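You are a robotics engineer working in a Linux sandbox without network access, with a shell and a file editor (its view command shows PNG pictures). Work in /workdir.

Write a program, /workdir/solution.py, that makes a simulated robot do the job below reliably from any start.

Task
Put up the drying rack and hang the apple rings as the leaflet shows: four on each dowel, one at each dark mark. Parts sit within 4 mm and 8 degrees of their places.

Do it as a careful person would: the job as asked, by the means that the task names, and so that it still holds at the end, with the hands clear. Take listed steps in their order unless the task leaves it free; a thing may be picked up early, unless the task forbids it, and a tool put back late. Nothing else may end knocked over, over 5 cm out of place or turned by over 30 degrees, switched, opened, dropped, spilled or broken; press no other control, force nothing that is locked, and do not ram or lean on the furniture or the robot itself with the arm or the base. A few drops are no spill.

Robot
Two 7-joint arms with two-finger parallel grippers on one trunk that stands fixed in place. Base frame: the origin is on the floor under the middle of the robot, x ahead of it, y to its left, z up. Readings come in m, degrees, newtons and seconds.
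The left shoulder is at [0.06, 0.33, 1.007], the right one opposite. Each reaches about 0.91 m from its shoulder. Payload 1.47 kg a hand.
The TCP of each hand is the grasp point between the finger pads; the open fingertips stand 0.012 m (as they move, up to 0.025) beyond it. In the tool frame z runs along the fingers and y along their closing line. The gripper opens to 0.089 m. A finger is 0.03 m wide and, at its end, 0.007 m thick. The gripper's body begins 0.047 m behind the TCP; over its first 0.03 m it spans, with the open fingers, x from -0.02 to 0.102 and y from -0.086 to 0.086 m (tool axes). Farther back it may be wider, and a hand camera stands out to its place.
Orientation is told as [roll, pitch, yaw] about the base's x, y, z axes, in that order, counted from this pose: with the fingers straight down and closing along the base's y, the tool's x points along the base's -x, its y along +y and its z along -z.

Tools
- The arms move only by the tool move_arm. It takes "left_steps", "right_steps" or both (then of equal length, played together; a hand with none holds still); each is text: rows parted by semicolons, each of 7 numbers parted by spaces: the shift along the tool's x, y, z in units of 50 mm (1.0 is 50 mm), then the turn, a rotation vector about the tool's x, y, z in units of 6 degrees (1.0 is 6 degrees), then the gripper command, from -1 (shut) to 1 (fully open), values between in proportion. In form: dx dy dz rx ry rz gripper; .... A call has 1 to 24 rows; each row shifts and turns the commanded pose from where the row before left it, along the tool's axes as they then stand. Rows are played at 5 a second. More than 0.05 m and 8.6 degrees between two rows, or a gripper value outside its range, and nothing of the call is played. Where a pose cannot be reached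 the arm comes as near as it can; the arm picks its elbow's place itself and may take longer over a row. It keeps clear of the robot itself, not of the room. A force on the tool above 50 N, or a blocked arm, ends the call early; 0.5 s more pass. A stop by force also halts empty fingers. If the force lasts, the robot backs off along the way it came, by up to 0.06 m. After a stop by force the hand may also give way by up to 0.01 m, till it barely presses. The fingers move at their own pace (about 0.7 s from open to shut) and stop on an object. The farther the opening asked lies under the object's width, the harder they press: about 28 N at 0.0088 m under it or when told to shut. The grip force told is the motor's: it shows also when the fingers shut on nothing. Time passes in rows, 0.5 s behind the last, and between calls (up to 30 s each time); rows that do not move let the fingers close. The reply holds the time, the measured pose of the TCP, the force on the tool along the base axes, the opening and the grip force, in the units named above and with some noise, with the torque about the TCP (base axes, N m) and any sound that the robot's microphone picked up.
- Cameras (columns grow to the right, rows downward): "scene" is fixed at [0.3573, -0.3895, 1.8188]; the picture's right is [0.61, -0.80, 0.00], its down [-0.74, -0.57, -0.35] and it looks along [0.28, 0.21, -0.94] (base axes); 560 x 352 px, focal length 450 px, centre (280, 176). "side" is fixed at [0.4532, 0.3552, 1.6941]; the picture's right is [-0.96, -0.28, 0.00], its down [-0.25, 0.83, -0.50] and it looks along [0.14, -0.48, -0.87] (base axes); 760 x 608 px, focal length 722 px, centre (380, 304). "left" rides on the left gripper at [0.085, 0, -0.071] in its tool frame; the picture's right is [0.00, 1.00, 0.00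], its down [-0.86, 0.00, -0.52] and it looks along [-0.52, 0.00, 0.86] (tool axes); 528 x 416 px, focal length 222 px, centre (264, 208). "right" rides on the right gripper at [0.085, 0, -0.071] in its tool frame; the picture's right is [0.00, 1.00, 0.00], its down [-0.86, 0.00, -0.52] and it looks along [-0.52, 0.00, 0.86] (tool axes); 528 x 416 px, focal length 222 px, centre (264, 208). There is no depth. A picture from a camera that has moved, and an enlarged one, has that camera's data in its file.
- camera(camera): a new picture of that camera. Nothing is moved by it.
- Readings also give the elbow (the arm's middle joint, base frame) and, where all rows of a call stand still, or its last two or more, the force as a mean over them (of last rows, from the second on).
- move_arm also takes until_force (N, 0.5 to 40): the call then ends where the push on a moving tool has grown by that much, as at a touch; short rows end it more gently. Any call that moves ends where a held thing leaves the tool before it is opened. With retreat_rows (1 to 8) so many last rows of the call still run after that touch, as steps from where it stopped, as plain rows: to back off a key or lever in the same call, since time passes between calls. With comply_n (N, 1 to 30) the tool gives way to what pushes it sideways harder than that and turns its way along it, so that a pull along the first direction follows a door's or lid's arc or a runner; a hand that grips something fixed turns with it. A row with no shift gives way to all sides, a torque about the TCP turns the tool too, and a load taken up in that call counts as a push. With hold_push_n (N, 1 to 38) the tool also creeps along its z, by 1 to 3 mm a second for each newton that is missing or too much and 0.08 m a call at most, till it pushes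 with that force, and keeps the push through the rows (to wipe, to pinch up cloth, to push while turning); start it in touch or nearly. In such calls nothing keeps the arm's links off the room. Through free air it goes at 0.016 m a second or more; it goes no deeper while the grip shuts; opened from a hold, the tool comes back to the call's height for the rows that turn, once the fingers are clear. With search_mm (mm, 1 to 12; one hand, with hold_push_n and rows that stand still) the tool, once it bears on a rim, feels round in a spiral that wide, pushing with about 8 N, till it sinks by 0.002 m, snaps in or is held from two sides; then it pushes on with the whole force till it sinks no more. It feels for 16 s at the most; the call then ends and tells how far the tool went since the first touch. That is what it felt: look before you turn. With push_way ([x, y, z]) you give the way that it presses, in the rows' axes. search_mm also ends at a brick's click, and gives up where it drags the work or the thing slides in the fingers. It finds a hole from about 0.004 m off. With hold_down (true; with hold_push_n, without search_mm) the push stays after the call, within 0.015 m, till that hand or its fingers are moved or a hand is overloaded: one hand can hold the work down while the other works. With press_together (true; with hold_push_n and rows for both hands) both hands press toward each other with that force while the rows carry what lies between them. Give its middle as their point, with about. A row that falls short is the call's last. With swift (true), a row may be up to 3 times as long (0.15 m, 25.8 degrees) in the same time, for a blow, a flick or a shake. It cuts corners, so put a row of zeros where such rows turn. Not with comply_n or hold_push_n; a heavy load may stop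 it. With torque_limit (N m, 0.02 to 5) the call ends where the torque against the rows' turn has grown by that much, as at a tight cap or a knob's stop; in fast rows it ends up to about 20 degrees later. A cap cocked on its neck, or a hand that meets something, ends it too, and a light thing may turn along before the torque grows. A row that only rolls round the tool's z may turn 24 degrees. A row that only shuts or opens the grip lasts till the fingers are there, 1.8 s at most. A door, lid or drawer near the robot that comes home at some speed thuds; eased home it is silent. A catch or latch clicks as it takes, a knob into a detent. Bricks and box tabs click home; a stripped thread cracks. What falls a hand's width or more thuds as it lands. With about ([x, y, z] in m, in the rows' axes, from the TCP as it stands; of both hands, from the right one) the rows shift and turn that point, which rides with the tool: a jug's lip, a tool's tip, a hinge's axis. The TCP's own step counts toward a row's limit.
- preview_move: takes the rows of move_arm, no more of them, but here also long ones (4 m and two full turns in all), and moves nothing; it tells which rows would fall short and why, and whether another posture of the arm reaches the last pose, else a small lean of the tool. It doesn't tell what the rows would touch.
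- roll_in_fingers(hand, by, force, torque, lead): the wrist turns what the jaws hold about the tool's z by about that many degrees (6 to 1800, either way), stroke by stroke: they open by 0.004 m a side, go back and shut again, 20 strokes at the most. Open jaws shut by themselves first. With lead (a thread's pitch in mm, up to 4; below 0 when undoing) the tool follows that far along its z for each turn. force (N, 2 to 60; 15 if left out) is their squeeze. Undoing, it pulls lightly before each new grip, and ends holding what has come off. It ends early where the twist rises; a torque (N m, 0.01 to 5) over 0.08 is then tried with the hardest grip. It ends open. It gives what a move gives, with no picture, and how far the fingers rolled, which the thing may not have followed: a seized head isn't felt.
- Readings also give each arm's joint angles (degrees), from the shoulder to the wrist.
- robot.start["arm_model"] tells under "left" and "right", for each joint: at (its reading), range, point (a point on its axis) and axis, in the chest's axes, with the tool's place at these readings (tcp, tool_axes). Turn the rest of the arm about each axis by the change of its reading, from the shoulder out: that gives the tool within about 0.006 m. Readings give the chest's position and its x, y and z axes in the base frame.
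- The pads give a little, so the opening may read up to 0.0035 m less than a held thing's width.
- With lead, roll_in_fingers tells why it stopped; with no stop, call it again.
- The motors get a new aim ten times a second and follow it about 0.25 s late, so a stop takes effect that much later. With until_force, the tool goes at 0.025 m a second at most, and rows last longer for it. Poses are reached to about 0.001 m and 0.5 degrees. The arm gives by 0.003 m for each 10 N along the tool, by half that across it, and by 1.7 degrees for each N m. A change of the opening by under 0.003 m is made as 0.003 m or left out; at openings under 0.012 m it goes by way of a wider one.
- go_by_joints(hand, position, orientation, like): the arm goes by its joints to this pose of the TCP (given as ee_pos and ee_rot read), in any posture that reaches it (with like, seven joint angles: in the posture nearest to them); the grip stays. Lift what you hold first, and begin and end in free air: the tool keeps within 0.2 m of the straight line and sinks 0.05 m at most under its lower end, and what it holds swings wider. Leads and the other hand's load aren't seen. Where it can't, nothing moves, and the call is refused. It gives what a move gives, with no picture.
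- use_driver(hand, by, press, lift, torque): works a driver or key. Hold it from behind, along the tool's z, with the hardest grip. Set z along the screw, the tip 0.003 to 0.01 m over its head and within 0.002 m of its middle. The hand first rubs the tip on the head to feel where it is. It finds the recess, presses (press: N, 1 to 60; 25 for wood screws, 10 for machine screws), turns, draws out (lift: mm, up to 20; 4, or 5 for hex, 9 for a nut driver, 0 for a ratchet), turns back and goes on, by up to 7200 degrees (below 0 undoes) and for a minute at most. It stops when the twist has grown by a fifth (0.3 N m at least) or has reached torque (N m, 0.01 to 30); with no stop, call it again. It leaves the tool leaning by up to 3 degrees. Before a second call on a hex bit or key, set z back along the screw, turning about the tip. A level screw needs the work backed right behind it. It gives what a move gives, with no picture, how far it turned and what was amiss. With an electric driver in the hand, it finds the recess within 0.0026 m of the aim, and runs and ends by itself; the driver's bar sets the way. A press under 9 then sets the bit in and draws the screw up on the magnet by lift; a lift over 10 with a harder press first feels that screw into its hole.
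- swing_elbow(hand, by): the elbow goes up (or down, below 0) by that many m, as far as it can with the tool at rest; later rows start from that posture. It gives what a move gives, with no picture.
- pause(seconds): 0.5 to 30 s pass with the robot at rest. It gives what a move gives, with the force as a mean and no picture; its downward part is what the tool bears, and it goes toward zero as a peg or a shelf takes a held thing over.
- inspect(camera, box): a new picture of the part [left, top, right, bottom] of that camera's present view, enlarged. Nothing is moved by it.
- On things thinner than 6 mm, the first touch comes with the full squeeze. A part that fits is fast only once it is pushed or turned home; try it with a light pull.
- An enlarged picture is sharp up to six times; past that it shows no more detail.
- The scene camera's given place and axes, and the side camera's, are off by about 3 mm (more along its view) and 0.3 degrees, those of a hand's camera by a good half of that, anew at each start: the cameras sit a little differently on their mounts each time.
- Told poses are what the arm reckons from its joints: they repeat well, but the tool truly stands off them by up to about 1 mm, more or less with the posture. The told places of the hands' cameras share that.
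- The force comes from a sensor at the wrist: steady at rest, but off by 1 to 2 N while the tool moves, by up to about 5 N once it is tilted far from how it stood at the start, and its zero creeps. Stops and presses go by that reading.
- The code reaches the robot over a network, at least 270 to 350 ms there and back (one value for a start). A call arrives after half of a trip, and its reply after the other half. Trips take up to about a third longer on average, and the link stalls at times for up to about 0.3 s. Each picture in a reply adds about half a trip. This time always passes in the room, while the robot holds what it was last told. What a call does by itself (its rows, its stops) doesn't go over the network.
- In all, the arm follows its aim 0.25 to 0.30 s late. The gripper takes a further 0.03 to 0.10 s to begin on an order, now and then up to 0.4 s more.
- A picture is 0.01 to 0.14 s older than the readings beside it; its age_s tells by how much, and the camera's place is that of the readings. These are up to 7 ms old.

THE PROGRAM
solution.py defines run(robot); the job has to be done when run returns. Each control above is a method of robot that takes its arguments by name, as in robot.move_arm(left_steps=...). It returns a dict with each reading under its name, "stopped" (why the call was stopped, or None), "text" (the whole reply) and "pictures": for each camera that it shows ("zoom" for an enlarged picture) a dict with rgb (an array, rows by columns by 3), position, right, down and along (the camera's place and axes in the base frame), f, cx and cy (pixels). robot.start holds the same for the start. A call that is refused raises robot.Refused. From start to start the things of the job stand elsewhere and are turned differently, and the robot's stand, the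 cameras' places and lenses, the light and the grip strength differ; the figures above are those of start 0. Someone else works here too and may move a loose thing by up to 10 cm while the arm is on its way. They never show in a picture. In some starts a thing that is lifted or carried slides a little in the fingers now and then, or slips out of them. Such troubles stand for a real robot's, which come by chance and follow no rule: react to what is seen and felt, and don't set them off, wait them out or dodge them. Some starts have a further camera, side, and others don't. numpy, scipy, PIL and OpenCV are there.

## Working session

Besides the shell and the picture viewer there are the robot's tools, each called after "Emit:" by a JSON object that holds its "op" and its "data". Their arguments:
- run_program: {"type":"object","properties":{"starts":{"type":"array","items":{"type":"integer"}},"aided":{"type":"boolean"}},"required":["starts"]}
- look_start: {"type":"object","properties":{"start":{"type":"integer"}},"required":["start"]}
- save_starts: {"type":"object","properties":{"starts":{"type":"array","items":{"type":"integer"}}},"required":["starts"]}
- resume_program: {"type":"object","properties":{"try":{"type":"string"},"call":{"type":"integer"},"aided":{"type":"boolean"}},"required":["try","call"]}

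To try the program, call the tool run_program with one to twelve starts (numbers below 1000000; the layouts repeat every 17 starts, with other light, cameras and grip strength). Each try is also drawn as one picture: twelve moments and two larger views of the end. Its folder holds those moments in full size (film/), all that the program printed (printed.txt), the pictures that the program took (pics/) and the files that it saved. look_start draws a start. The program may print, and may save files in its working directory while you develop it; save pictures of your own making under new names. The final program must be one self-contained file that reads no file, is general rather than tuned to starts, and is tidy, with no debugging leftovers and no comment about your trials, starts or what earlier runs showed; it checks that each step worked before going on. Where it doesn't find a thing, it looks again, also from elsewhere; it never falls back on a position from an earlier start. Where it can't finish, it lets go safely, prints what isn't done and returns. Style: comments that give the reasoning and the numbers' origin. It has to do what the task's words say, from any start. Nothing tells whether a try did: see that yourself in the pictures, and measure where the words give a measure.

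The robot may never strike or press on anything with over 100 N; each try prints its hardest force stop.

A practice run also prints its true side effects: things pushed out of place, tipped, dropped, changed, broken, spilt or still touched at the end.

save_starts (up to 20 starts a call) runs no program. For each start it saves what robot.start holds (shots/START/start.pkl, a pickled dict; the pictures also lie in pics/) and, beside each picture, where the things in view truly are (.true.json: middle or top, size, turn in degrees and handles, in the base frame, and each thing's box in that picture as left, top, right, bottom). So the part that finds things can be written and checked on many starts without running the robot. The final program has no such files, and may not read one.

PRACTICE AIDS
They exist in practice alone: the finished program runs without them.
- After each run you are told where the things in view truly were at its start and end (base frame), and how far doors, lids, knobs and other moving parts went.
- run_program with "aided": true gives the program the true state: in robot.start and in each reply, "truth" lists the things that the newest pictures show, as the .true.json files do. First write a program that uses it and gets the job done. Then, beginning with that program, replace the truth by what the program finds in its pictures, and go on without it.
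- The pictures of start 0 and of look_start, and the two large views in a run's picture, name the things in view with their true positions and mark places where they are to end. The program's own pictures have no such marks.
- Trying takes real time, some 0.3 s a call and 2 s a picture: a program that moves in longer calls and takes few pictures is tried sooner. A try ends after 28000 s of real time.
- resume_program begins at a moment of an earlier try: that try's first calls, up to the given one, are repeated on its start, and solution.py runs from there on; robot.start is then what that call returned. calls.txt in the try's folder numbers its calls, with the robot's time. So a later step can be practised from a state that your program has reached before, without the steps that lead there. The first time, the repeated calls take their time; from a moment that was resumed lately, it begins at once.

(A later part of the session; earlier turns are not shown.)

```bash
cd /workdir && cat src/b_parts.py src/c_fit.py
```

```text
# ---------------------------------------------------------------- shapes

class Block:
    """A box, or a disc about its z, for clearances and for what hides what."""

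    def __init__(self, pose, half, disc=False):
        self.pose, self.half, self.disc = pose, np.array(half, float), disc

    def moved(self, pose):
        return Block(pose * self.pose, self.half, self.disc)

    def distance(self, points):
        q = np.abs(self.pose.local(points))
        if self.disc:
            q = np.stack([norm(q[..., :2]), q[..., 2]], -1) - self.half[1:]
        else:
            q = q - self.half
        return norm(np.maximum(q, 0)) + np.minimum(q.max(-1), 0)

    def hides(self, eye, points, margin):
        start = self.pose.local(eye)
        way = self.pose.local(points) - start
        way[np.abs(way) < 1e-9] = 1e-9
        a, b = (-self.half - margin - start) / way, (self.half + margin - start) / way
        enter, leave = np.minimum(a, b).max(1), np.maximum(a, b).min(1)
        hit = (enter < leave) & (enter < 1) & (leave > 0)
        if self.disc:
            ends = [start[:2] + t[:, None] * way[:, :2] for t in (enter, (enter + leave) / 2, leave)]
            hit &= norm(np.array(ends)).min(0) < self.half[0] + margin
        return hit

    def skin(self, spacing):
        """Points spread over the surface."""
        if self.disc:
            rim = circle(self.half[0], 0, 32)[0]
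            return self.pose.at(np.vstack([rim + self.half[2] * Z, rim - self.half[2] * Z]))
        ticks = [np.linspace(-1, 1, int(np.ceil(2 * h / spacing)) + 1) for h in self.half]
        grid = np.stack(np.meshgrid(*ticks), -1).reshape(-1, 3)
        return self.pose.at(grid[np.abs(grid).max(1) == 1] * self.half)


def span(x, y, z):
    """The block between the given bounds."""
    bounds = np.array([x, y, z], float)
    return Block(Pose(bounds.mean(1)), np.abs(bounds[:, 1] - bounds[:, 0]) / 2)


def line(a, b, spacing):
    """Points along a straight edge, clear of its corners, with its direction at each."""
    a, b = np.array(a, float), np.array(b, float)
    count = max(1, int(round(norm(b - a) / spacing)))
    return a + np.outer((np.arange(count) + 0.5) / count, b - a), np.tile(unit(b - a), (count, 1))


def circle(radius, z, count):
    a = 2 * np.pi * np.arange(count) / count
    out = np.column_stack([np.cos(a), np.sin(a), 0 * a])
    return radius * out + z * Z, np.cross(Z, out)


def joined(edges):
    return np.vstack([e[0] for e in edges]), np.vstack([e[1] for e in edges])


def only(edge, keep):
    return edge[0][keep], edge[1][keep]


class Part:
    """A thing of the kit. `edges(eye)` gives the edges seen from there, all in its own frame."""
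    disc = False

    def __init__(self, pose):
        self.pose = pose
        self.fitted = False       # has its place in the rack

    def block(self):
        return Block(self.pose, self.half, self.disc)


class Base(Part):
    """x points away from the robot, y to the left along the dowels."""
    half = BASE_HALF

    def edges(self, eye):
        def square(centre, hx, hy, spacing):
            corners = [centre + [sx * hx, sy * hy, 0] for sx, sy in ((1, 1), (-1, 1), (-1, -1), (1, -1))]
            return [line(corners[i - 1], corners[i], spacing) for i in range(4)]
        hx, hy, hz = self.half
        found = square(hz * Z, hx, hy, 0.005)
        for sx, sy in itertools.product((-1, 1), repeat=2):
            found += square(np.array([sx * SOCKET_X, sy * SOCKET_Y, hz]), SOCKET_HALF, SOCKET_HALF, 0.003)
        for edge, out, reach in zip(square(-hz * Z, hx, hy, 0.01), (X, Y, -X, -Y), (hx, hy, hx, hy)):
            if eye @ out > reach:
                found.append(edge)
        return joined(found)

    def seat(self, row, side):
        """Where a post belongs; row is 1 for far and -1 for near, side is 1 for left."""
        return self.pose * Pose([row * SOCKET_X, side * SOCKET_Y, self.half[2] - SOCKET_DEEP + POST_HALF[2]])

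    def bed(self, row):
        """Where a dowel belongs."""
        height = self.half[2] - SOCKET_DEEP + 2 * POST_HALF[2] - SLOT_DEEP + DOWEL_R
        return self.pose * Pose([row * SOCKET_X, 0, height])


class Post(Part):
    """z points to the fork, y along its slot."""
    half = POST_HALF

    def edges(self, eye):
        h, _, top = self.half
        floor, flare, foot = top - SLOT_DEEP, top - 0.004, -top + 0.0015       # the foot is chamfered
        facing = {(axis, s): s * eye[axis] > h for axis in (0, 1) for s in (-1, 1)}
        found = []
        for sx, sy in itertools.product((-1, 1), repeat=2):
            if facing[0, sx] or facing[1, sy]:
                found.append(line([sx * h, sy * h, foot], [sx * h, sy * h, top], 0.004))
            if eye[2] > top or facing[1, sy]:
                found.append(line([sx * SLOT_HALF, sy * h, flare], [sx * SLOT_MOUTH, sy * h, top], 0.002))
            if facing[1, sy] or eye[2] > top:
                found.append(line([sx * SLOT_HALF, sy * h, floor], [sx * SLOT_HALF, sy * h, flare], 0.003))
        for s in (-1, 1):
            if eye[2] > top or facing[0, s]:
                found.append(line([s * h, -h, top], [s * h, h, top], 0.002))
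            if eye[2] > top and s * eye[0] > SLOT_HALF:
                found.append(line([s * SLOT_HALF, -h, flare], [s * SLOT_HALF, h, flare], 0.002))
            if facing[1, s] or eye[2] > top:
                found.append(line([-SLOT_HALF, s * h, floor], [SLOT_HALF, s * h, floor], 0.002))
            if facing[0, s]:
                found.append(line([s * h, -h, foot], [s * h, h, foot], 0.002))
            if facing[1, s]:
                found.append(line([-h, s * h, foot], [h, s * h, foot], 0.002))
        found = joined(found)
        solid = [span((-h, h), (-h, h), (foot, floor))]
        solid += [span((s * SLOT_MOUTH, s * h), (-h, h), (floor, top)) for s in (-1, 1)]
        return only(found, ~np.any([b.hides(eye, found[0], -0.0002) for b in solid], 0))


class Dowel(Part):
    """y runs along it."""
    half = np.array([DOWEL_R, DOWEL_HALF, DOWEL_R])

    def edges(self, eye):
        front = unit(eye * [1, 0, 1])
        across = np.cross(Y, front)
        end = DOWEL_HALF - DOWEL_TAPER
        found = [line(s * DOWEL_R * across - end * Y, s * DOWEL_R * across + end * Y, 0.004) for s in (-1, 1)]
        for y, a in itertools.product(np.add.outer(MARKS, (-MARK_HALF, MARK_HALF)).ravel(), (-0.7, -0.25, 0.25, 0.7)):
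            out = np.cos(a) * front + np.sin(a) * across
            found.append(([y * Y + DOWEL_R * out], [np.cross(Y, out)]))
        for s, a in itertools.product((-1, 1), (-0.5, -0.17, 0.17, 0.5)):
            # The outline of an end is its near rim, or its far rim where the end face is seen.
            out = (-1 if s * eye[1] > DOWEL_HALF else 1) * np.cos(a) * front + np.sin(a) * across
            found.append(([s * DOWEL_HALF * Y + 0.0025 * out], [np.cross(Y, out)]))
        return joined(found)


class Ring(Part):
    """z is its axis."""
    half = np.array([RING_R, RING_R, RING_HALF])
    disc = True

    def edges(self, eye):
        near = RING_HALF * np.sign(eye[2])
        found = []
        for z in (near, -near):
            rim = circle(RING_R, z, 60)
            peel_seen = np.sum(unit(eye - rim[0]) * unit(rim[0] * [1, 1, 0]), 1) > 0.1
            if z == near and abs(eye[2]) > 0.1 * norm(eye):
                found += [only(rim, ~peel_seen), circle(FLESH_R, z, 60), circle(HOLE_R, z, 30)]
            else:
                found.append(only(rim, peel_seen))
        return joined(found)


def fingertip(gap):
    """How far the tips stand beyond the TCP: 12 mm when open, and they swing on 55 mm links."""
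    return np.sqrt(0.055 ** 2 - (gap / 2 - 0.0089) ** 2) - 0.030


class Fingertips(Part):
    """The two tips as the hand's own camera sees them, in tool axes."""

    def __init__(self, pose, gap):
        super().__init__(pose)
        self.gap = gap

    def edges(self, eye):
        tip, g = fingertip(self.gap), self.gap / 2
        found = []
        for s in (-1, 1):
            found += [line([0.015, s * (g + 0.0074), tip - 0.003], [0.015, s * (g + 0.0074), tip - 0.013], 0.001),
                      line([0.0141, s * (g + 0.002), tip - 0.0009], [0.0141, s * (g + 0.0065), tip - 0.0009], 0.0005)]
        return joined(found)


def hand_blocks(gap):
    """The gripper in tool axes, from the stated sizes and from pictures of it."""
    tip, g = fingertip(gap), gap / 2
    blocks = []
    for s in (-1, 1):
        blocks += [span((-0.015, 0.015), (s * g, s * (g + 0.007)), (tip - 0.039, tip)),
                   span((-0.008, 0.008), (s * g, s * (g + 0.012)), (tip - 0.055, tip - 0.005)),
                   span((-0.014, 0.014), (s * g, s * (g + 0.024)), (tip - 0.060, tip - 0.036)),
                   span((-0.014, 0.014), (0, s * (0.052 + 0.38 * gap)), (-0.075, -0.038))]
    return blocks + [span((-0.025, 0.025), (-0.05, 0.05), (-0.11, -0.047)),      # body
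                     span((-0.04, 0.04), (-0.05, 0.05), (-0.25, -0.11)),         # wrist
                     span((-0.058, 0), (-0.019, 0.019), (-0.125, -0.082)),       # connector
                     Block(Pose([0.091, 0, -0.081], turn(Y, -31)), [0.014] * 3),  # camera
                     span((0.03, 0.1), (-0.008, 0.008), (-0.16, -0.09))]         # its rod


# ---------------------------------------------------------------- pictures and outline fits

def told_camera(raw):
    return Pose(raw['position'], frame(raw['along'], np.array(raw['right'])))


class Picture:
    """A picture with its camera, and the blocks that were in the way when it was taken."""

    def __init__(self, raw, camera, hands=()):
        self.rgb = cv2.GaussianBlur(raw['rgb'].astype(np.float32), (0, 0), 0.8)
        self.eye, self.axes = camera.p, camera.R.T
        self.f = raw['f']
        self.centre = np.array([raw['cx'], raw['cy']]) - 0.5
        self.size = np.array(self.rgb.shape[1::-1])
        self.hands = [b for b in hands if b.distance(self.eye) > 0.005]       # without the camera itself
        self.slopes = [cv2.Sobel(self.rgb, cv2.CV_32F, *d, scale=1 / 8) for d in ((1, 0), (0, 1))]

    def depth(self, points):
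        return (points - self.eye) @ self.axes[2]

    def pixel(self, points):
        d = (points - self.eye) @ self.axes.T
        return self.centre + self.f * d[..., :2] / np.maximum(d[..., 2:], 1e-4)

    def shows(self, points, border=2):
        uv = self.pixel(points)
        return np.all((uv > border) & (uv < self.size - 1 - border), -1)

    def sample(self, image, uv):
        uv = uv.astype(np.float32)
        return cv2.remap(image, uv[..., 0], uv[..., 1], cv2.INTER_LINEAR, borderMode=cv2.BORDER_REPLICATE)

    def outline(self, part, pose, others):
        """The part's visible edge points, and the normals of those edges in the picture."""
        points, ways = part.edges(pose.local(self.eye))
        points, ways = pose.at(points), ways @ pose.R.T
        along = self.pixel(points + 1e-4 * ways) - self.pixel(points)
        # An edge that points nearly at the camera is short in the picture: thin its points out.
        extent = norm(along) * np.maximum(self.depth(points), 1e-4) / (1e-4 * self.f)
        keep = self.shows(points) & (np.diff(np.floor(np.cumsum(np.minimum(2.5 * extent, 1))), prepend=0) > 0)
        for block in [*self.hands, *others]:
            keep &= ~block.hides(self.eye, points, 0.0005)
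        return points[keep], unit(along[keep] @ [[0, 1], [-1, 0]])

    def edges_across(self, uv, normals, reach):
        """Offsets (pixels) and strengths (0 to 1) of the picture's edges along each normal."""
        steps = np.arange(-reach - 1, reach + 2)
        where = uv[:, None] + steps[:, None] * normals[:, None]
        gx, gy = (self.sample(s, where) for s in self.slopes)
        nx, ny = normals.T[:, :, None, None]
        # Contrast relative to the brightness, so that a part in the hand's shadow counts the same.
        level = norm(self.sample(self.rgb, where)).mean(1, keepdims=True) + 50
        across = norm(gx * nx + gy * ny) / level
        lengthwise = norm(gy * nx - gx * ny) / level
        a, b, c = across[:, :-2], across[:, 1:-1], across[:, 2:]
        offsets = steps[1:-1] + np.clip(0.5 * (a - c) / np.minimum(a - 2 * b + c, -1e-9), -0.5, 0.5)
        clean = np.maximum(b - lengthwise[:, 1:-1], 0) ** 2
        return offsets, np.where((b > a) & (b >= c), clean / (clean + 0.025 ** 2), 0)


def fit(part, pictures, play, reach, others=(), start=None):
    """Move a part until its outline lies on the pictures' edges.

    `play` is how far it may be from its present pose: three lengths and three angles in its own
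    axes, 0 where it cannot move. Edges are sought within `reach`. Each outline point is drawn to
    the edges near it, and "near" shrinks step by step, so clutter and shadows drop out.
    Returns the pose, the share of the outline that found an edge, and the number of points seen.
    """
    play = np.r_[play[:3], np.radians(play[3:])]
    pose = start or part.pose
    support = count = 0
    for radius in (reach, reach / 2, reach / 4):
        rows = []
        for picture in pictures:
            points, normals = picture.outline(part, pose, others)
            if not len(points):
                continue
            uv, scale = picture.pixel(points), picture.depth(points) / picture.f
            # How far each point moves along its normal, in m, as the part shifts and turns.
            ray = (uv - picture.centre) / picture.f
            pull = np.column_stack([normals, -np.sum(normals * ray, 1)]) @ picture.axes @ pose.R
            slope = np.hstack([pull, np.cross(pose.local(points), pull)])
            window = int(np.clip(1.5 * radius / scale.min(), 3, 40))
            offsets, strengths = picture.edges_across(uv, normals, window)
            rows.append((slope * play, offsets * scale[:, None], strengths, scale[:, None]))
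        count = sum(len(r[0]) for r in rows)
        if count < 8:
            return pose, 0, count
        drift = part.pose.inverse() * pose
        drift = np.r_[drift.p, np.radians(turn_of(drift.R))] / np.maximum(play, 1e-9) * (play > 0)
        step = np.zeros(6)
        for blur in radius * 0.7 ** np.arange(1, 7):
            A, b, support = np.eye(6), -drift, 0
            for slope, offsets, strengths, scale in rows:
                miss = offsets - (slope @ step)[:, None]
                near = strengths * np.exp(-0.5 * (miss / np.maximum(blur, 0.8 * scale)) ** 2)
                # Neighbouring points share their errors: all of them together count as about 30
                # readings that are each good to 0.3 mm or half a pixel.
                weight = near / (near.sum(1, keepdims=True) + 0.15) * min(1, 30 / count)
                weight /= 0.0003 ** 2 + (0.5 * scale) ** 2
                A = A + (slope.T * weight.sum(1)) @ slope
                b = b + slope.T @ (weight * offsets).sum(1)
                support += (strengths * (np.abs(miss) < np.maximum(0.0005, scale))).max(1).sum() / count
            step = np.linalg.solve(A, b)
        step *= play
        pose = pose * Pose(step[:3], turn_by(np.degrees(step[3:])))
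    return pose, support, count


def best_fit(part, pictures, play, reach, others, starts):
    """The best of the fits from several first guesses."""
    return max((fit(part, pictures, play, reach, others, s) for s in starts), key=lambda found: found[1])
```

```bash
cd /workdir && cat src/e_world.py src/z_dev.py
```

```text
# ---------------------------------------------------------------- what is where

class World:
    """The parts of the kit, and everything else that the hands must keep clear of."""

    def __init__(self):
        self.base = None
        self.posts, self.dowels, self.rings = [], [], []
        self.mats = []              # blocks that fingertips may come very near to
        self.clutter = []           # blocks round low things that are no parts, such as the dowel rest
        self.tall = None            # map of the distance to walls and to the leaflet

    def parts(self):
        return [p for p in (self.base, *self.posts, *self.dowels, *self.rings) if p]

    def distance_to_tall(self, points):
        if self.tall is None:
            return np.ones(len(points))
        cells = np.clip(np.rint((points[:, :2] - GRID_FROM) / CELL).astype(int), 0, np.array(self.tall.shape) - 1)
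        return self.tall[cells[:, 0], cells[:, 1]]

    def others(self, part):
        return [p.block() for p in self.parts() if p is not part]

    def in_sight(self, part, pictures):
        return sum(len(p.outline(part, part.pose, self.others(part))[0]) for p in pictures) >= 15

    def measure(self, part, pictures, play, reach=0.004, needed=0.6, starts=()):
        """Refine a part's pose from pictures; False if they do not show it there."""
        pose, support, count = best_fit(part, pictures, play, reach, self.others(part), [part.pose, *starts])
        if support < needed:
            return False
        part.pose = pose
        return True


CELL, GRID_FROM, GRID_CELLS = 0.002, np.array([0.3, -0.8]), (400, 750)



# ---- development instrumentation
import pickle as _pk, time as _time
_T={'truth':[], 'n':0, 'job':None, 'log':[]}
def _say(*a):
    j=_T['job'];print('%5.0f'%(j.left.readings['time'] if j else 0),*a)
def _mm(v): return '['+' '.join('%.1f'%x for x in np.atleast_1d(v)*1000)+']'
def _dg(v): return '['+' '.join('%.1f'%x for x in np.atleast_1d(v))+']'
_KIND={'Base':'rack base','Post':'forked','Dowel':'wooden dowel','Ring':'apple ring'}
_note=Hand.note
def _n(self,reply):
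    if 'truth' in reply and reply.get('pictures'): _T['truth']=reply['truth']
    for l in reply.get('text','').split('\n'):
        if any(k in l for k in ('short by','leant','thud','sound','heard','blocked','left the tool','keeps clear','itself')): _say('!',self.name,l[:200])
    return _note(self,reply)
Hand.note=_n
_pic=Hand.picture
def _p(self,raw,reply):
    p=_pic(self,raw,reply);p.raw=raw;p.hand=self.name;p.truth=reply.get('truth');return p
Hand.picture=_p
def _strip(p): return dict(hand=p.hand,eye=p.eye,told=np.array(p.raw['position']),axes=p.axes,f=p.f,cx=p.raw['cx'],cy=p.raw['cy'],hands=[(b.pose.p,b.pose.R,b.half,b.disc) for b in p.hands])
_measure=World.measure
def _m(self,part,pictures,play,reach=0.004,needed=0.6,starts=()):
    before=part.pose
    others=[p.block() for p in self.parts() if p is not part]
    pose,support,count=best_fit(part,pictures,play,reach,others,[part.pose,*starts])
    ok=_measure(self,part,pictures,play,reach,needed,starts)
    kind=type(part).__name__;tr=[t for p in pictures for t in (p.truth or []) if _KIND[kind] in t['name']]
    t=min(tr,key=lambda t:norm(t['centre']-pose.p)) if tr else None
    import sys;who=sys._getframe(1);who=(who.f_back if who.f_code.co_name=='measure_load' else who).f_code.co_name
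    ax=2 if kind in('Ring','Post') else 1
    _say('  m%d'%_T['n'],who,kind,'ok' if ok else 'FAIL','%.2f'%support,count,'moved',_mm(pose.p-before.p),'%.1f'%before.gap_to(pose)[1],*(('err',_mm(pose.p-t['centre']),'true',t['yaw'],t['tilt'],'axis',_dg(np.degrees(np.arcsin(np.clip(pose.R[:,ax],-1,1))))) if t else ()))
    _T['log'].append(dict(n=_T['n'],who=who,kind=kind,before=(before.p,before.R),after=(pose.p,pose.R),play=play,reach=reach,support=support,truth=t,others=[(b.pose.p,b.pose.R,b.half,b.disc) for b in others],pics=[_strip(p) for p in pictures]))
    _T['n']+=1
    if not ok: _T['failed']=(part,t)
    return ok
World.measure=_m
def _trace(cls,name):
    f=getattr(cls,name)
    def g(self,*a,**k):
        _say('>',name,*[getattr(x,'name',x if isinstance(x,(int,float)) else type(x).__name__) for x in a])
        return f(self,*a,**k)
    setattr(cls,name,g)
for _f in ('take_post','insert','take_dowel','take_ring','thread','lay','centre','survey','recover','true_ring','stand_up','fetch_dowel'):
    if hasattr(Job,_f): _trace(Job,_f)
_sw=Hand.go_high
def _s(self,goal,then):
    r=_sw(self,goal,then)
    if not r: _say('  swing failed',self.name,_mm(goal.p),_dg(self.joints))
    return r
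Hand.go_high=_s
_sw2=Hand.swing
def _s2(self,pose,joints,splits=2):
    r=_sw2(self,pose,joints,splits)
    if not r or splits<2 or np.abs(self.joints-joints).max()>8: _say('  hop',self.name,r,_dg(joints.round()),_dg((self.joints-joints).round()))
    return r
Hand.swing=_s2
_grasp=Hand.grasp
def _g(self,*a):
    r=_grasp(self,*a);_say('  grasp',r,self.gap,self.read('grasp_force'),'J',_dg(self.joints));return r
Hand.grasp=_g
_cal=Hand.calibrate
def _c(self):
    r=_cal(self);_say('  calibrate',self.name,r,_mm(self.mount.p));return r
Hand.calibrate=_c
def _truth_survey(self):
    T={}
    for hand in self.hands:
        for x,y in ((0.6,0.32),(0.5,0.26),(0.54,0.08)):
            hand.travel(Pose([x,hand.side*y-0.07,1.03],leaning(0,35)))
            pic=hand.look()
            for t in pic.truth: T[t['name'],tuple(t['centre'])if 'centre' in t else 0]=t
        hand.go_home()
    load_truth(self.world,T.values())
def load_truth(w,T):
    for t in T:
        if 'centre' not in t or t.get('yaw') is None: continue
        P=Pose(t['centre'],turn(Z,t['yaw']+90));n=t['name']
        if 'rack base' in n: w.base=Base(P)
        elif 'forked' in n: w.posts.append(Post(P.shifted(.0005*Z)))
        elif 'wooden dowel' in n: w.dowels.append(Dowel(P))
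        elif 'apple' in n: w.rings.append(Ring(Pose(P.p+.0005*Z)));w.rings[-1].tilt=t['tilt']
        elif 'rest' in n: w.clutter.append(Block(P,[.036,.081,.0095]))
        elif 'blue board' in n: w.mats.append(Block(P,[.0875,.0875,.003]))
    w.mats=[Block(Pose([r.pose.p[0],r.pose.p[1],.753]),[.04,.04,.003]) for r in w.rings if r.pose.p[2]>.76]
    w.rings=[r for r in w.rings if r.pose.p[2]>.7]
    g=np.stack(np.meshgrid(*[np.arange(n) for n in GRID_CELLS],indexing='ij'),-1)*CELL+GRID_FROM;b=w.base.pose.p
    free=(g[...,1]>b[1]-0.52)&~((g[...,0]>b[0]+.123)&(np.abs(g[...,1]-b[1])<.165))&(g[...,0]<1.04)
    w.tall=cv2.distanceTransform(free.astype(np.uint8),cv2.DIST_L2,5)*CELL
if not hasattr(Job,'survey'): Job.survey=_truth_survey
def _skip(self,trouble):
    # statistics only: leave the lost part out and go on
    import traceback
    _say('TROUBLE',trouble,*[f.name for f in traceback.extract_tb(trouble.__traceback__) if len(f.name)>3][2:5])
    w=self.world
    if 'not where it was' in str(trouble):
        part,t=_T['failed'];T={}
        for h in self.hands:
            if not h.load:
                for x,y in((.5,.26),(.6,.15)):
                    h.travel(Pose([x,h.side*y-0.07,1.03],leaning(0,35)))
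                    for t in h.look().truth: T[t['name'],tuple(t.get('centre',[0]))]=t
        T=[t for t in T.values() if _KIND[type(part).__name__] in t['name'] and all(norm(p.pose.p-t['centre'])>.006 for p in w.parts() if p is not part)]
        t=min(T,key=lambda t:norm(part.pose.p-t['centre']));_say('TROUBLE moved',type(part).__name__,_mm(t['centre']-part.pose.p),t['yaw'],t['tilt'])
        part.pose=Pose(t['centre'],turn(Z,t['yaw']+90));return
    if not isinstance(trouble,Slipped):
        for h in self.hands: h.look()
        raise trouble
    h=trouble.hand;part=h.held;_say('  lost',type(part).__name__,'at',_mm(part.pose.p),'gap',h.gap)
    lost=list(h.load);h.load={};h.open(.058)
    for l in(w.posts,w.rings,w.dowels):
        for p in lost:
            if p in l: l.remove(p)
    h.move(h.pose.shifted(.08*Z));T={}
    for x,y in((.5,.26),(.6,.15)):
        h.travel(Pose([x,h.side*y-0.07,1.03],leaning(0,35)))
        for t in h.look().truth: T[t['name'],tuple(t.get('centre',[0]))]=t
    for t in T.values():
        if _KIND[type(part).__name__] in t['name']: _say('   now',t['name'],_mm(t['centre']),t['yaw'],t['tilt'])
    if isinstance(part,Post):
        k=next((row,side) for side,row in itertools.product((1,-1),repeat=2) if (row,side) not in self.seated);self.seated[k]=part
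    elif isinstance(part,Ring):
        for row,d in self.dowel_of.items():
            if d in h.other.load and part not in self.hung[d]: self.hung[d].append(self.hung[d][0] if self.hung[d] else part);_T['lost']=1
    else: self.trued.add(1 if 1 not in self.trued else -1)
if not hasattr(Job,'recover'): Job.recover=_skip
_re=Job.ring_errors
def _re2(self,row):
    r=[] if _T.get('lost') else list(_re(self,row));_say('  errors',row,_mm(self.shift_of(row)),_mm([x[2] for x in r]),_dg([x[3] for x in r]));return r
Job.ring_errors=_re2
def _report(robot,job):
    T=[t for c in ('scene','left','right') for t in robot.camera(camera=c).get('truth',[]) if 'centre' in t]
    T=list({(t['name'],tuple(t['centre'])):t for t in T}.values())
    b=[t for t in T if 'rack base' in t['name']]
    if not b: return
    B=Pose(b[0]['centre'],turn(Z,b[0]['yaw']+90))
    for k in ('forked','wooden','apple'):
        print('END',k,*['%s y%d t%d'%(_mm(B.local(np.array(t['centre']))).replace('.0',''),(t['yaw']-b[0]['yaw']+45)%90-45,t['tilt']) for t in sorted(T,key=lambda t:(round(B.local(np.array(t['centre']))[0],1),t['centre'][1])) if k in t['name']])
_init=Job.__init__
def _i(self,robot):
    _init(self,robot);_T['job']=self
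Job.__init__=_i
_run=run
def run(robot):
    import io,contextlib,traceback
    buf=io.StringIO()
    with contextlib.redirect_stdout(buf):
        try: _run(robot)
        except Exception: print('EXC',traceback.format_exc()[-700:])
        _say('finished')
        if 'truth' in robot.start: _report(robot,_T['job'])
    open('log.txt','w').write(buf.getvalue());_pk.dump(_T['log'],open('fits.pkl','wb'))
    print('\n'.join(l[:160] for l in buf.getvalue().split('\n') if 'TROUBLE' in l or 'Error' in l or 'Slipped:' in l or 'not done' in l)[-300:])
```

```bash
cd /workdir && cat src/f_hand.py
```

```text
# ---------------------------------------------------------------- arms and hands

class Arm:
    """The kinematics of one arm. The controller takes the least joint motion that follows the
    tool, and so does `solve`, so a move can be tried out here before it is made."""
    ELBOW_UP = np.array([[0, 10, 0, 120, 0, bend, 0.0] for bend in (25, -35)])     # wrist bent either way
    THICK = 0.085                   # the links are up to 75 mm thick from their axes

    def __init__(self, start, name):
        model = start['arm_model'][name]
        chest = Pose(start['chest position'], np.array(start['chest axes']).T)
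        self.at = np.array(model['at'])
        self.axes = unit(np.array(model['axis']) @ chest.R.T)
        self.points = chest.at(model['point'])
        x, _, z = np.array(model['tool_axes'])
        self.tool = chest * Pose(model['tcp'], frame(z, x))
        self.low, self.high = np.array(model['range']).T + [[8], [-8]]
        self.low[3] = 27            # the elbow is stretched at 23

    def forward(self, q):
        """The tool's pose, and each joint's place and axis."""
        link, points, axes = Pose(np.zeros(3)), [], []
        for axis, point, angle in zip(self.axes, self.points, q - self.at):
            points.append(link.at(point))
            axes.append(link.R @ axis)
            R = turn(axis, angle)
            link = link * Pose(point - R @ point, R)
        return link * self.tool, np.array(points), np.array(axes)

    def strain(self, q):
        """How far each joint is into the margin at its ends."""
        return np.maximum(0, np.maximum(self.low - q, q - self.high))

    @staticmethod
    def twist(q):
        """How far the rolling joints are turned (they end at 175); a nearly stretched elbow counts alike."""
        return max(np.abs(q[::2]).max(), 200 - 1.5 * q[3])

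    def solve(self, pose, q, upright=0):
        """Joints near q for a pose, or None; the first `upright` steps also turn the elbow up."""
        low, high = np.minimum(self.low, q - 0.5), np.maximum(self.high, q + 0.5)     # it may start in the margin
        for i in range(40):
            tool, points, axes = self.forward(q)
            # 0.3 m weighs turns against shifts.
            miss = np.r_[pose.p - tool.p, 0.3 * np.radians(turn_of(pose.R @ tool.R.T))]
            settling = i < upright
            if norm(miss) < 3e-4 and not settling:
                return q
            J = np.vstack([np.cross(axes, tool.p - points).T, 0.3 * axes.T])
            inverse = J.T @ np.linalg.inv(J @ J.T + (1e-5 + 0.1 * miss @ miss) * np.eye(6))
            step = np.degrees(inverse @ miss)
            if settling:
                wish = -q * [0, 0, 0.5, 0, 0.1, 0, 0]
                step += wish - inverse @ J @ wish
            q = np.clip(q + step * min(1, 20 / np.abs(step).max()), low, high)
        return None

    def upright_postures(self, pose):
        """The elbow-up postures for a pose: the wrist can be bent either way."""
        first = next((q for q in (self.solve(pose, seed, 25) for seed in self.ELBOW_UP) if q is not None), None)
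        if first is None:
            return []
        flipped = first * [1, 1, 1, 1, 1, -1, 1]
        flipped[[4, 6]] -= 180 * np.sign(flipped[[4, 6]])
        second = self.solve(pose, np.clip(flipped, self.low, self.high), 25)
        return [first] if second is None or np.abs(second - first).max() < 15 else [first, second]


def path_through(stops, length, angle):
    """Poses along the straight lines from stop to stop (the first left out), at most so far apart."""
    poses = []
    for a, b in zip(stops, stops[1:]):
        distance, turned = a.gap_to(b)
        count = int(max(1, np.ceil(distance / length), np.ceil(turned / angle)))
        poses += [a.toward(b, (i + 1) / count) for i in range(count)]
    return poses


class Hand:
    WIDEST = 0.0888
    CRUISE = 0.875                              # the hung rings reach up to 0.858
    DOWNWARD = 31                               # the tool's tilt at which the camera looks straight down

    def __init__(self, robot, world, name, readings):
        self.robot, self.world, self.name, self.readings = robot, world, name, readings
        self.side = 1 if name == 'left' else -1
        self.arm = Arm(robot.start, name)
        self.other = None
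        self.asked = self.WIDEST
        self.load = {}                          # part -> its pose in tool axes; the gripped one first
        self.mount = self.pose.inverse() * told_camera(robot.start['pictures'][name])
        self.skins = {}

    # -- readings

    def read(self, key):
        return self.readings[f'{self.name}_{key}']

    @property
    def pose(self):
        told = Rotation.from_euler('xyz', self.read('ee_rot'), degrees=True).as_matrix()
        return Pose(self.read('ee_pos'), told @ np.diag([-1.0, 1.0, -1.0]))

    @property
    def joints(self):
        return np.array(self.read('joint angles'))

    @property
    def gap(self):
        return self.read('finger_gap')

    @property
    def held(self):
        return next(iter(self.load), None)

    def note(self, reply):
        self.readings.update(reply)
        for hand in (self, self.other):
            for part, grip in hand.load.items():
                part.pose = hand.pose * grip
        return reply

    def carry(self, part):
        """From now on the part rides with the tool, as it lies at present."""
        self.load[part] = self.pose.inverse() * part.pose

    def holds_something(self):
        """Fingers that stopped short of what was asked, and press, have something between them."""
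        return self.gap > self.asked + (0.004 if self.asked == 0 else 0.0003) and self.read('grasp_force') > 0.5

    def blocks(self):
        return [b.moved(self.pose) for b in hand_blocks(self.gap)]

    # -- pictures

    def picture(self, raw, reply):
        self.note(reply)
        return Picture(raw, self.pose * self.mount, self.blocks() + self.other.blocks())

    def look(self, points=None):
        """A picture; with points, one enlarged as far as it still shows them all."""
        if points is None:
            reply = self.robot.camera(camera=self.name)
            return self.picture(reply['pictures'][self.name], reply)
        lens = self.robot.start['pictures'][self.name]
        size = np.array(lens['rgb'].shape[1::-1])
        seen = (self.pose * self.mount).local(points)
        uv = np.clip([lens['cx'], lens['cy']] + lens['f'] * seen[:, :2] / np.maximum(seen[:, 2:], 0.01), 0, size)
        half = size * np.clip(((np.ptp(uv, axis=0) + 30) / size).max(), 0.2, 1) / 2
        middle = np.clip((uv.min(0) + uv.max(0)) / 2, half, size - half)
        reply = self.robot.inspect(camera=self.name, box=[int(round(v)) for v in (*(middle - half), *(middle + half))])
        return self.picture(reply['pictures']['zoom'], reply)

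    def look_at(self, *parts):
        return self.look(np.vstack([p.block().skin(0.05) for p in parts]))

    def measure_load(self, part, pictures, play, reach=0.004, starts=()):
        if not self.world.measure(part, pictures, play, reach, starts=starts):
            return False
        self.carry(part)
        return True

    def calibrate(self):
        """Find how the camera really sits on its mount, from where it sees the fingertips."""
        self.open(0.058)
        picture = self.look(self.pose.at([[0.015, s * 0.036, 0.02] for s in (-1, 1)]))
        tips = Fingertips(self.pose, self.gap)
        picture.hands = []
        starts = [tips.pose.shifted(np.array([a, 0, b]) @ picture.axes)
                  for a in (-0.003, -0.0015, 0, 0.0015, 0.003) for b in (-0.003, 0, 0.003)]
        pose, support, _ = best_fit(tips, [picture], [0.003, 0.003, 0.003, 0, 0, 0], 0.003, (), starts)
        if support > 0.8:
            self.mount = self.mount.shifted(-tips.pose.local(pose.p))
        return support > 0.8

    # -- planning

    def skin(self, gap, load):
        key = round(gap, 3)
        if key not in self.skins:
            self.skins[key] = np.vstack([b.skin(0.005 if b.pose.p[2] > -0.03 else 0.012) for b in hand_blocks(key)])
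        return np.vstack([self.skins[key], *(Block(grip, p.half, p.disc).skin(0.008) for p, grip in load.items())])

    def room(self, poses, gap=None, ignore=(), load=None):
        """For each pose, how far hand and load stay from things (30 mm at most), and above table and mats."""
        load = self.load if load is None else load
        skin = self.skin(self.gap if gap is None else gap, load)
        world = self.world
        things = [p.block() for p in world.parts() if p not in load and p not in ignore]
        things += world.clutter + self.other.blocks()
        rooms, heights = [], []
        for pose in poses:
            points = pose.at(skin)
            low, high = points.min(0) - 0.03, points.max(0) + 0.03

            def nearest(blocks):
                for block in blocks:
                    size = np.abs(block.pose.R) @ block.half
                    if np.all(block.pose.p + size > low) and np.all(block.pose.p - size < high):
                        yield block.distance(points).min()
            rooms.append(min([0.03, world.distance_to_tall(points).min(), *nearest(things)]))
            heights.append(min([points[:, 2].min() - TABLE, *nearest(world.mats)]))
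        return np.array(rooms), np.array(heights)

    def arm_room(self, q):
        """How far the axes of elbow, forearm and wrist stay from walls, table and high parts. A part
        only ever meets the wrist's housing, which is 25 mm thinner than the links."""
        joints = self.arm.forward(q)[1]
        points = np.array([joints[3], (joints[3] + joints[4]) / 2, joints[4], joints[6]])
        high = [p for p in self.world.parts() if p.pose.p[2] > TABLE + 0.03 and p not in self.load]
        near = [p.block().distance(joints[4]) + 0.025 for p in high if norm(p.pose.p - joints[4]) < 0.2]
        return min([self.world.distance_to_tall(points).min(), points[:, 2].min() - TABLE, *near])

    def follow(self, stops, q, steered=True):
        """Poses and joints along straight moves from stop to stop, or None if the arm cannot make
        them: either steered with the elbow up, or as the controller would by itself."""
        needed, allowed = min(Arm.THICK, self.arm_room(q) - 0.002), self.arm.strain(q) + 1
        track = [(stops[0], q)]
        for pose in path_through(stops, 0.04, 6):
            q = self.arm.solve(pose, q, 2 if steered else 0)
            if q is None or self.arm_room(q) < needed or np.any(self.arm.strain(q) > allowed):
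                return None
            track.append((pose, q))
        return track

    def postures(self, *stops):
        """Elbow-up joints for the first pose from which the arm can go on through the others,
        each with the worst twist on the way; the least twisted first."""
        tracks = [self.follow(stops, q) for q in self.arm.upright_postures(stops[0]) if self.arm_room(q) > Arm.THICK]
        return sorted(((max(self.arm.twist(q) for _, q in t), t[0][1]) for t in tracks if t), key=lambda found: found[0])

    def is_free(self, poses, needed):
        for start in range(3):      # every third pose first, so that a blocked way is soon dropped
            rooms, heights = self.room(poses[start::3])
            if np.any(rooms < needed) or np.any(heights < 0.003):
                return False
        return True

    def way_up(self, pose, more):
        """Stops from a pose to where hand and load pass over the finished rack, and that much more.
        Where the arm is stretched, the way leans toward its shoulder."""
        lowest = pose.at(self.skin(self.gap, self.load))[:, 2].min()
        rise = max(0, self.CRUISE - lowest) + more
        outward = (pose.p - self.arm.points[1]) * [1, 1, 0]
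        lean = np.clip(norm(outward) - 0.74, 0, 0.06 + more)
        top = pose.shifted(rise * Z - lean * unit(outward))
        return [pose, pose.shifted(min(rise, 0.02) * Z), top] if lean else [pose, top]

    def low_ways(self, goal):
        """Stops of free ways to the goal on straight lines: direct, else level and round what
        stands between, else as little higher as need be. They never bend toward the table's edge."""
        here = self.pose
        needed = min(0.008, self.room([here, goal])[0].min() - 0.001)
        aside = unit(np.cross(Z, goal.p - here.p + 1e-6 * X))
        ways = [[here, goal]]
        for height in max(here.p[2], goal.p[2]) + np.array([0, 0.015, 0.04, 0.07, 0.1, 0.15]):
            up, over = (p.shifted((height - p.p[2]) * Z) for p in (here, goal))
            bends = [up.toward(over, share).shifted(sign * by * aside)
                     for by, sign, share in itertools.product((0.025, 0.05, 0.09), (1, -1), (0.5, 0.15, 0.85))]
            ways.append([here, up, over, goal])
            ways += [[here, up, bend, over, goal] for bend in bends if bend.p[0] >= min(here.p[0], goal.p[0])]
        return (way for way in ways if self.is_free(path_through(way, 0.012, 5), needed))

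    def swing_is_free(self, start, end):
        """Whether the arm can go by its joints, which all turn evenly, from one posture to another."""
        joints = np.linspace(start, end, 3 + int(np.abs(end - start).max() / 3))
        rooms, heights = self.room([self.arm.forward(q)[0] for q in joints])
        return (rooms.min() >= min(0.018, rooms[0] - 0.002, rooms[-1] - 0.002)
                and heights.min() > max(0.008, min(heights[0], heights[-1], self.CRUISE - TABLE) - 0.012)
                and min(self.arm_room(q) for q in joints) > min(Arm.THICK, self.arm_room(start) - 0.002))

    def hops(self, track):
        """The few places on a track between which the arm can go by its joints."""
        while len(track) > 1:
            start = track[0][1]
            far = next((i for i in range(len(track) - 1, 1, -1)
                        if np.abs(track[i][1] - start).max() < 50 and self.swing_is_free(start, track[i][1])), 1)
            track = track[far:]
            yield track[0]

    def high_way(self, goal, then):
        """A free way up, across by the joints and down: the stops up, the joints, the stops down."""
        here = self.pose
        needed = min(0.012, self.room([here, goal])[0].min() - 0.001)
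        for more in (0, 0.03, 0.06, 0.1, 0.15):
            up, down = self.way_up(here, more), self.way_up(goal, more)[::-1]
            track = self.follow(up, self.joints, steered=False)
            if track and self.is_free(path_through(up, 0.015, 5) + path_through(down, 0.015, 5), needed):
                for _, end in self.postures(*down, *then):
                    if self.swing_is_free(track[-1][1], end):
                        return up, end, down
        return None

    def choose(self, options, gap, ignore=(), load=None):
        """The best of some ways to do a thing, or None. An option is (cost, poses, ...): the hand
        is to pass through the poses. Each millimetre of room up to 12 makes up for a cost of 1,
        and a posture near the arm's limits adds up to 5."""
        ranked = []
        for option in options:
            rooms, heights = self.room([option[1][0], *path_through(option[1], 0.02, 10)], gap, ignore, load)
            if rooms.min() > 0.0015 and heights.min() > 0.0004:
                ranked.append((option[0] - 1000 * min(rooms.min(), 0.012), len(ranked), option))
        best, least = None, np.inf
        for cost, _, option in sorted(ranked):
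            for twist, _ in self.postures(*option[1])[:1] if cost < least else ():
                if cost + max(0, twist - 130) / 8 < least:
                    best, least = option, cost + max(0, twist - 130) / 8
        return best

    # -- moving

    @property
    def home(self):
        return Pose([0.55, self.side * 0.32 - 0.06, 1.03], leaning(0, 35))

    def play(self, rows, **options):
        grip = 2 * self.asked / self.WIDEST - 1
        text = '; '.join(' '.join(f'{v:.5f}' for v in (*row, grip)) for row in rows)
        return self.note(self.robot.move_arm(**{f'{self.name}_steps': text}, **options))

    def open(self, gap):
        """Set the opening, and wait for the fingers (0.7 s for the whole way, 5 rows a second)."""
        rows = 2 + int(abs(self.gap - gap) / 0.02)
        self.asked = gap
        return self.play([np.zeros(6)] * rows)

    def move(self, *stops, pace=0.04, guard=None):
        """Go straight from stop to stop, `pace` per row at most, starting and ending each gently.
        With a guard (N), returns False where the tool met that force on the way."""
        rows, last = [], self.pose
        for start, stop in zip((last, *stops), stops):
            distance, turned = start.gap_to(stop)
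            if stop is not stops[-1] and distance < 0.001 and turned < 0.5:
                continue
            count = int(np.ceil(max(distance / pace, turned / min(8, 250 * pace), 0.1) * (1 if guard else np.pi / 2)))
            for i in range(1, count + 1):
                pose = start.toward(stop, i / count if guard else (1 - np.cos(np.pi * i / count)) / 2)
                rows.append((np.r_[last.local(pose.p) / 0.05, turn_of(last.R.T @ pose.R) / 6], stop))
                last = pose
        for i in range(0, len(rows), 24):
            reply = self.play([r[0] for r in rows[i:i + 24]], **({'until_force': guard} if guard else {}))
            if guard and 'as much as was asked' in (reply['stopped'] or ''):
                return False
            self.check(reply)
        if self.pose.gap_to(stops[-1])[0] > 0.006:
            raise Trouble(f'the {self.name} arm fell short')
        return True

    def check(self, reply):
        if self.load and ('left the tool' in (reply['stopped'] or '') or self.gap < 0.004):
            raise Slipped(self)
        if reply['stopped']:
            raise Trouble(f'the {self.name} arm was stopped: {reply["stopped"]}')

    def settle(self, goal, within=0.0005):
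        """Joint friction leaves the tool up to 2 mm off; nudge it until the readings agree."""
        for _ in range(4):
            distance, turned = self.pose.gap_to(goal)
            if distance < within and turned < 600 * within:
                return
            self.move(goal, pace=0.01)

    def travel(self, goal, then=(), pace=0.04):
        """Go to a pose through free air, in a posture from which the poses `then` can be reached.

        A load is carried low, so that it would not fall far. The empty hand makes long ways over
        the top and by the joints, which puts the elbow up again: on straight lines the posture
        creeps toward the joints' ends.
        """
        distance, turned = self.pose.gap_to(goal)
        direct = self.load or (distance < 0.13 and turned < 25)
        if not ((direct and self.go_low(goal, then, pace)) or self.go_high(goal, then)
                or (not direct and self.go_low(goal, then, pace))
                or (self.go_high(self.home, ()) and (self.go_high(goal, then) or self.go_low(goal, then, pace)))):
            raise Trouble(f'the {self.name} hand has no free way')

    def go_low(self, goal, then, pace):
        for way in itertools.islice(self.low_ways(goal), 4):
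            track = self.follow(way, self.joints, steered=False)
            if track and abs(track[-1][1][2]) < max(40, abs(self.joints[2]) + 5) and self.follow([goal, *then], track[-1][1]):
                self.move(*way[1:], pace=pace)
                return True
            # Left to itself the controller would throw the elbow out: set the posture on the way.
            track = self.follow(way, self.joints)
            if track and self.follow([goal, *then], track[-1][1]):
                return all(self.swing(*hop) for hop in self.hops(track))
        return False

    def go_high(self, goal, then):
        way = self.high_way(goal, then) if len(self.load) < 2 else None        # hung rings must stay level
        if not way:
            return False
        up, joints, (over, *down) = way
        if self.pose.gap_to(up[-1])[0] > 0.003:
            self.move(*up[1:], pace=0.03)
        if not self.swing(over, joints):
            return False
        if over.gap_to(goal)[0] > 0.001:
            self.move(*down, pace=0.03)
        return True

    def swing(self, pose, joints, splits=2):
        told = Rotation.from_matrix(pose.R @ np.diag([-1.0, 1.0, -1.0])).as_euler('xyz', degrees=True)
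        try:
            reply = self.robot.go_by_joints(hand=self.name, position=pose.p.tolist(), orientation=told.tolist(),
                                            like=joints.tolist())
        except self.robot.Refused:
            # A long swing that is refused may be granted in halves.
            half = (self.joints + joints) / 2
            return splits > 0 and self.swing(self.arm.forward(half)[0], half, splits - 1) and self.swing(pose, joints, splits - 1)
        self.check(self.note(reply))
        return True

    def raise_elbow(self):
        """From a low posture the elbow would swing out sideways, where a wall may be."""
        if abs(self.read('elbow')[1]) > 0.43:
            self.note(self.robot.swing_elbow(hand=self.name, by=0.2))

    def go_home(self):
        self.travel(self.home)

    def make_way(self):
        """Leave the middle of the table to the other hand."""
        if self.side * (self.pose.p[1] - self.world.base.pose.p[1]) < 0.2 or self.pose.p[2] < 0.97:
            self.go_home()

    def grasp(self, part, width, asked=0.0):
        """Close on a part; False if the fingers did not stop at its width."""
        for _ in range(3):
            if not self.open(asked)['stopped']:
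                break
            self.open(width + 0.006)            # a touch that flickered has halted the fingers
        if not self.holds_something():
            self.play([np.zeros(6)] * 2)        # the gripper is at times 0.4 s late
        if self.holds_something() and width - 0.004 < self.gap < width + 0.002:
            self.carry(part)
            return True
        return False

    def release(self, gap):
        self.load = {}
        self.open(gap)
        if self.gap < gap - 0.003:
            self.play([np.zeros(6)] * 3)


class Slipped(Trouble):
    def __init__(self, hand):
        super().__init__(f'the {hand.name} hand lost what it held')
        self.hand = hand
```

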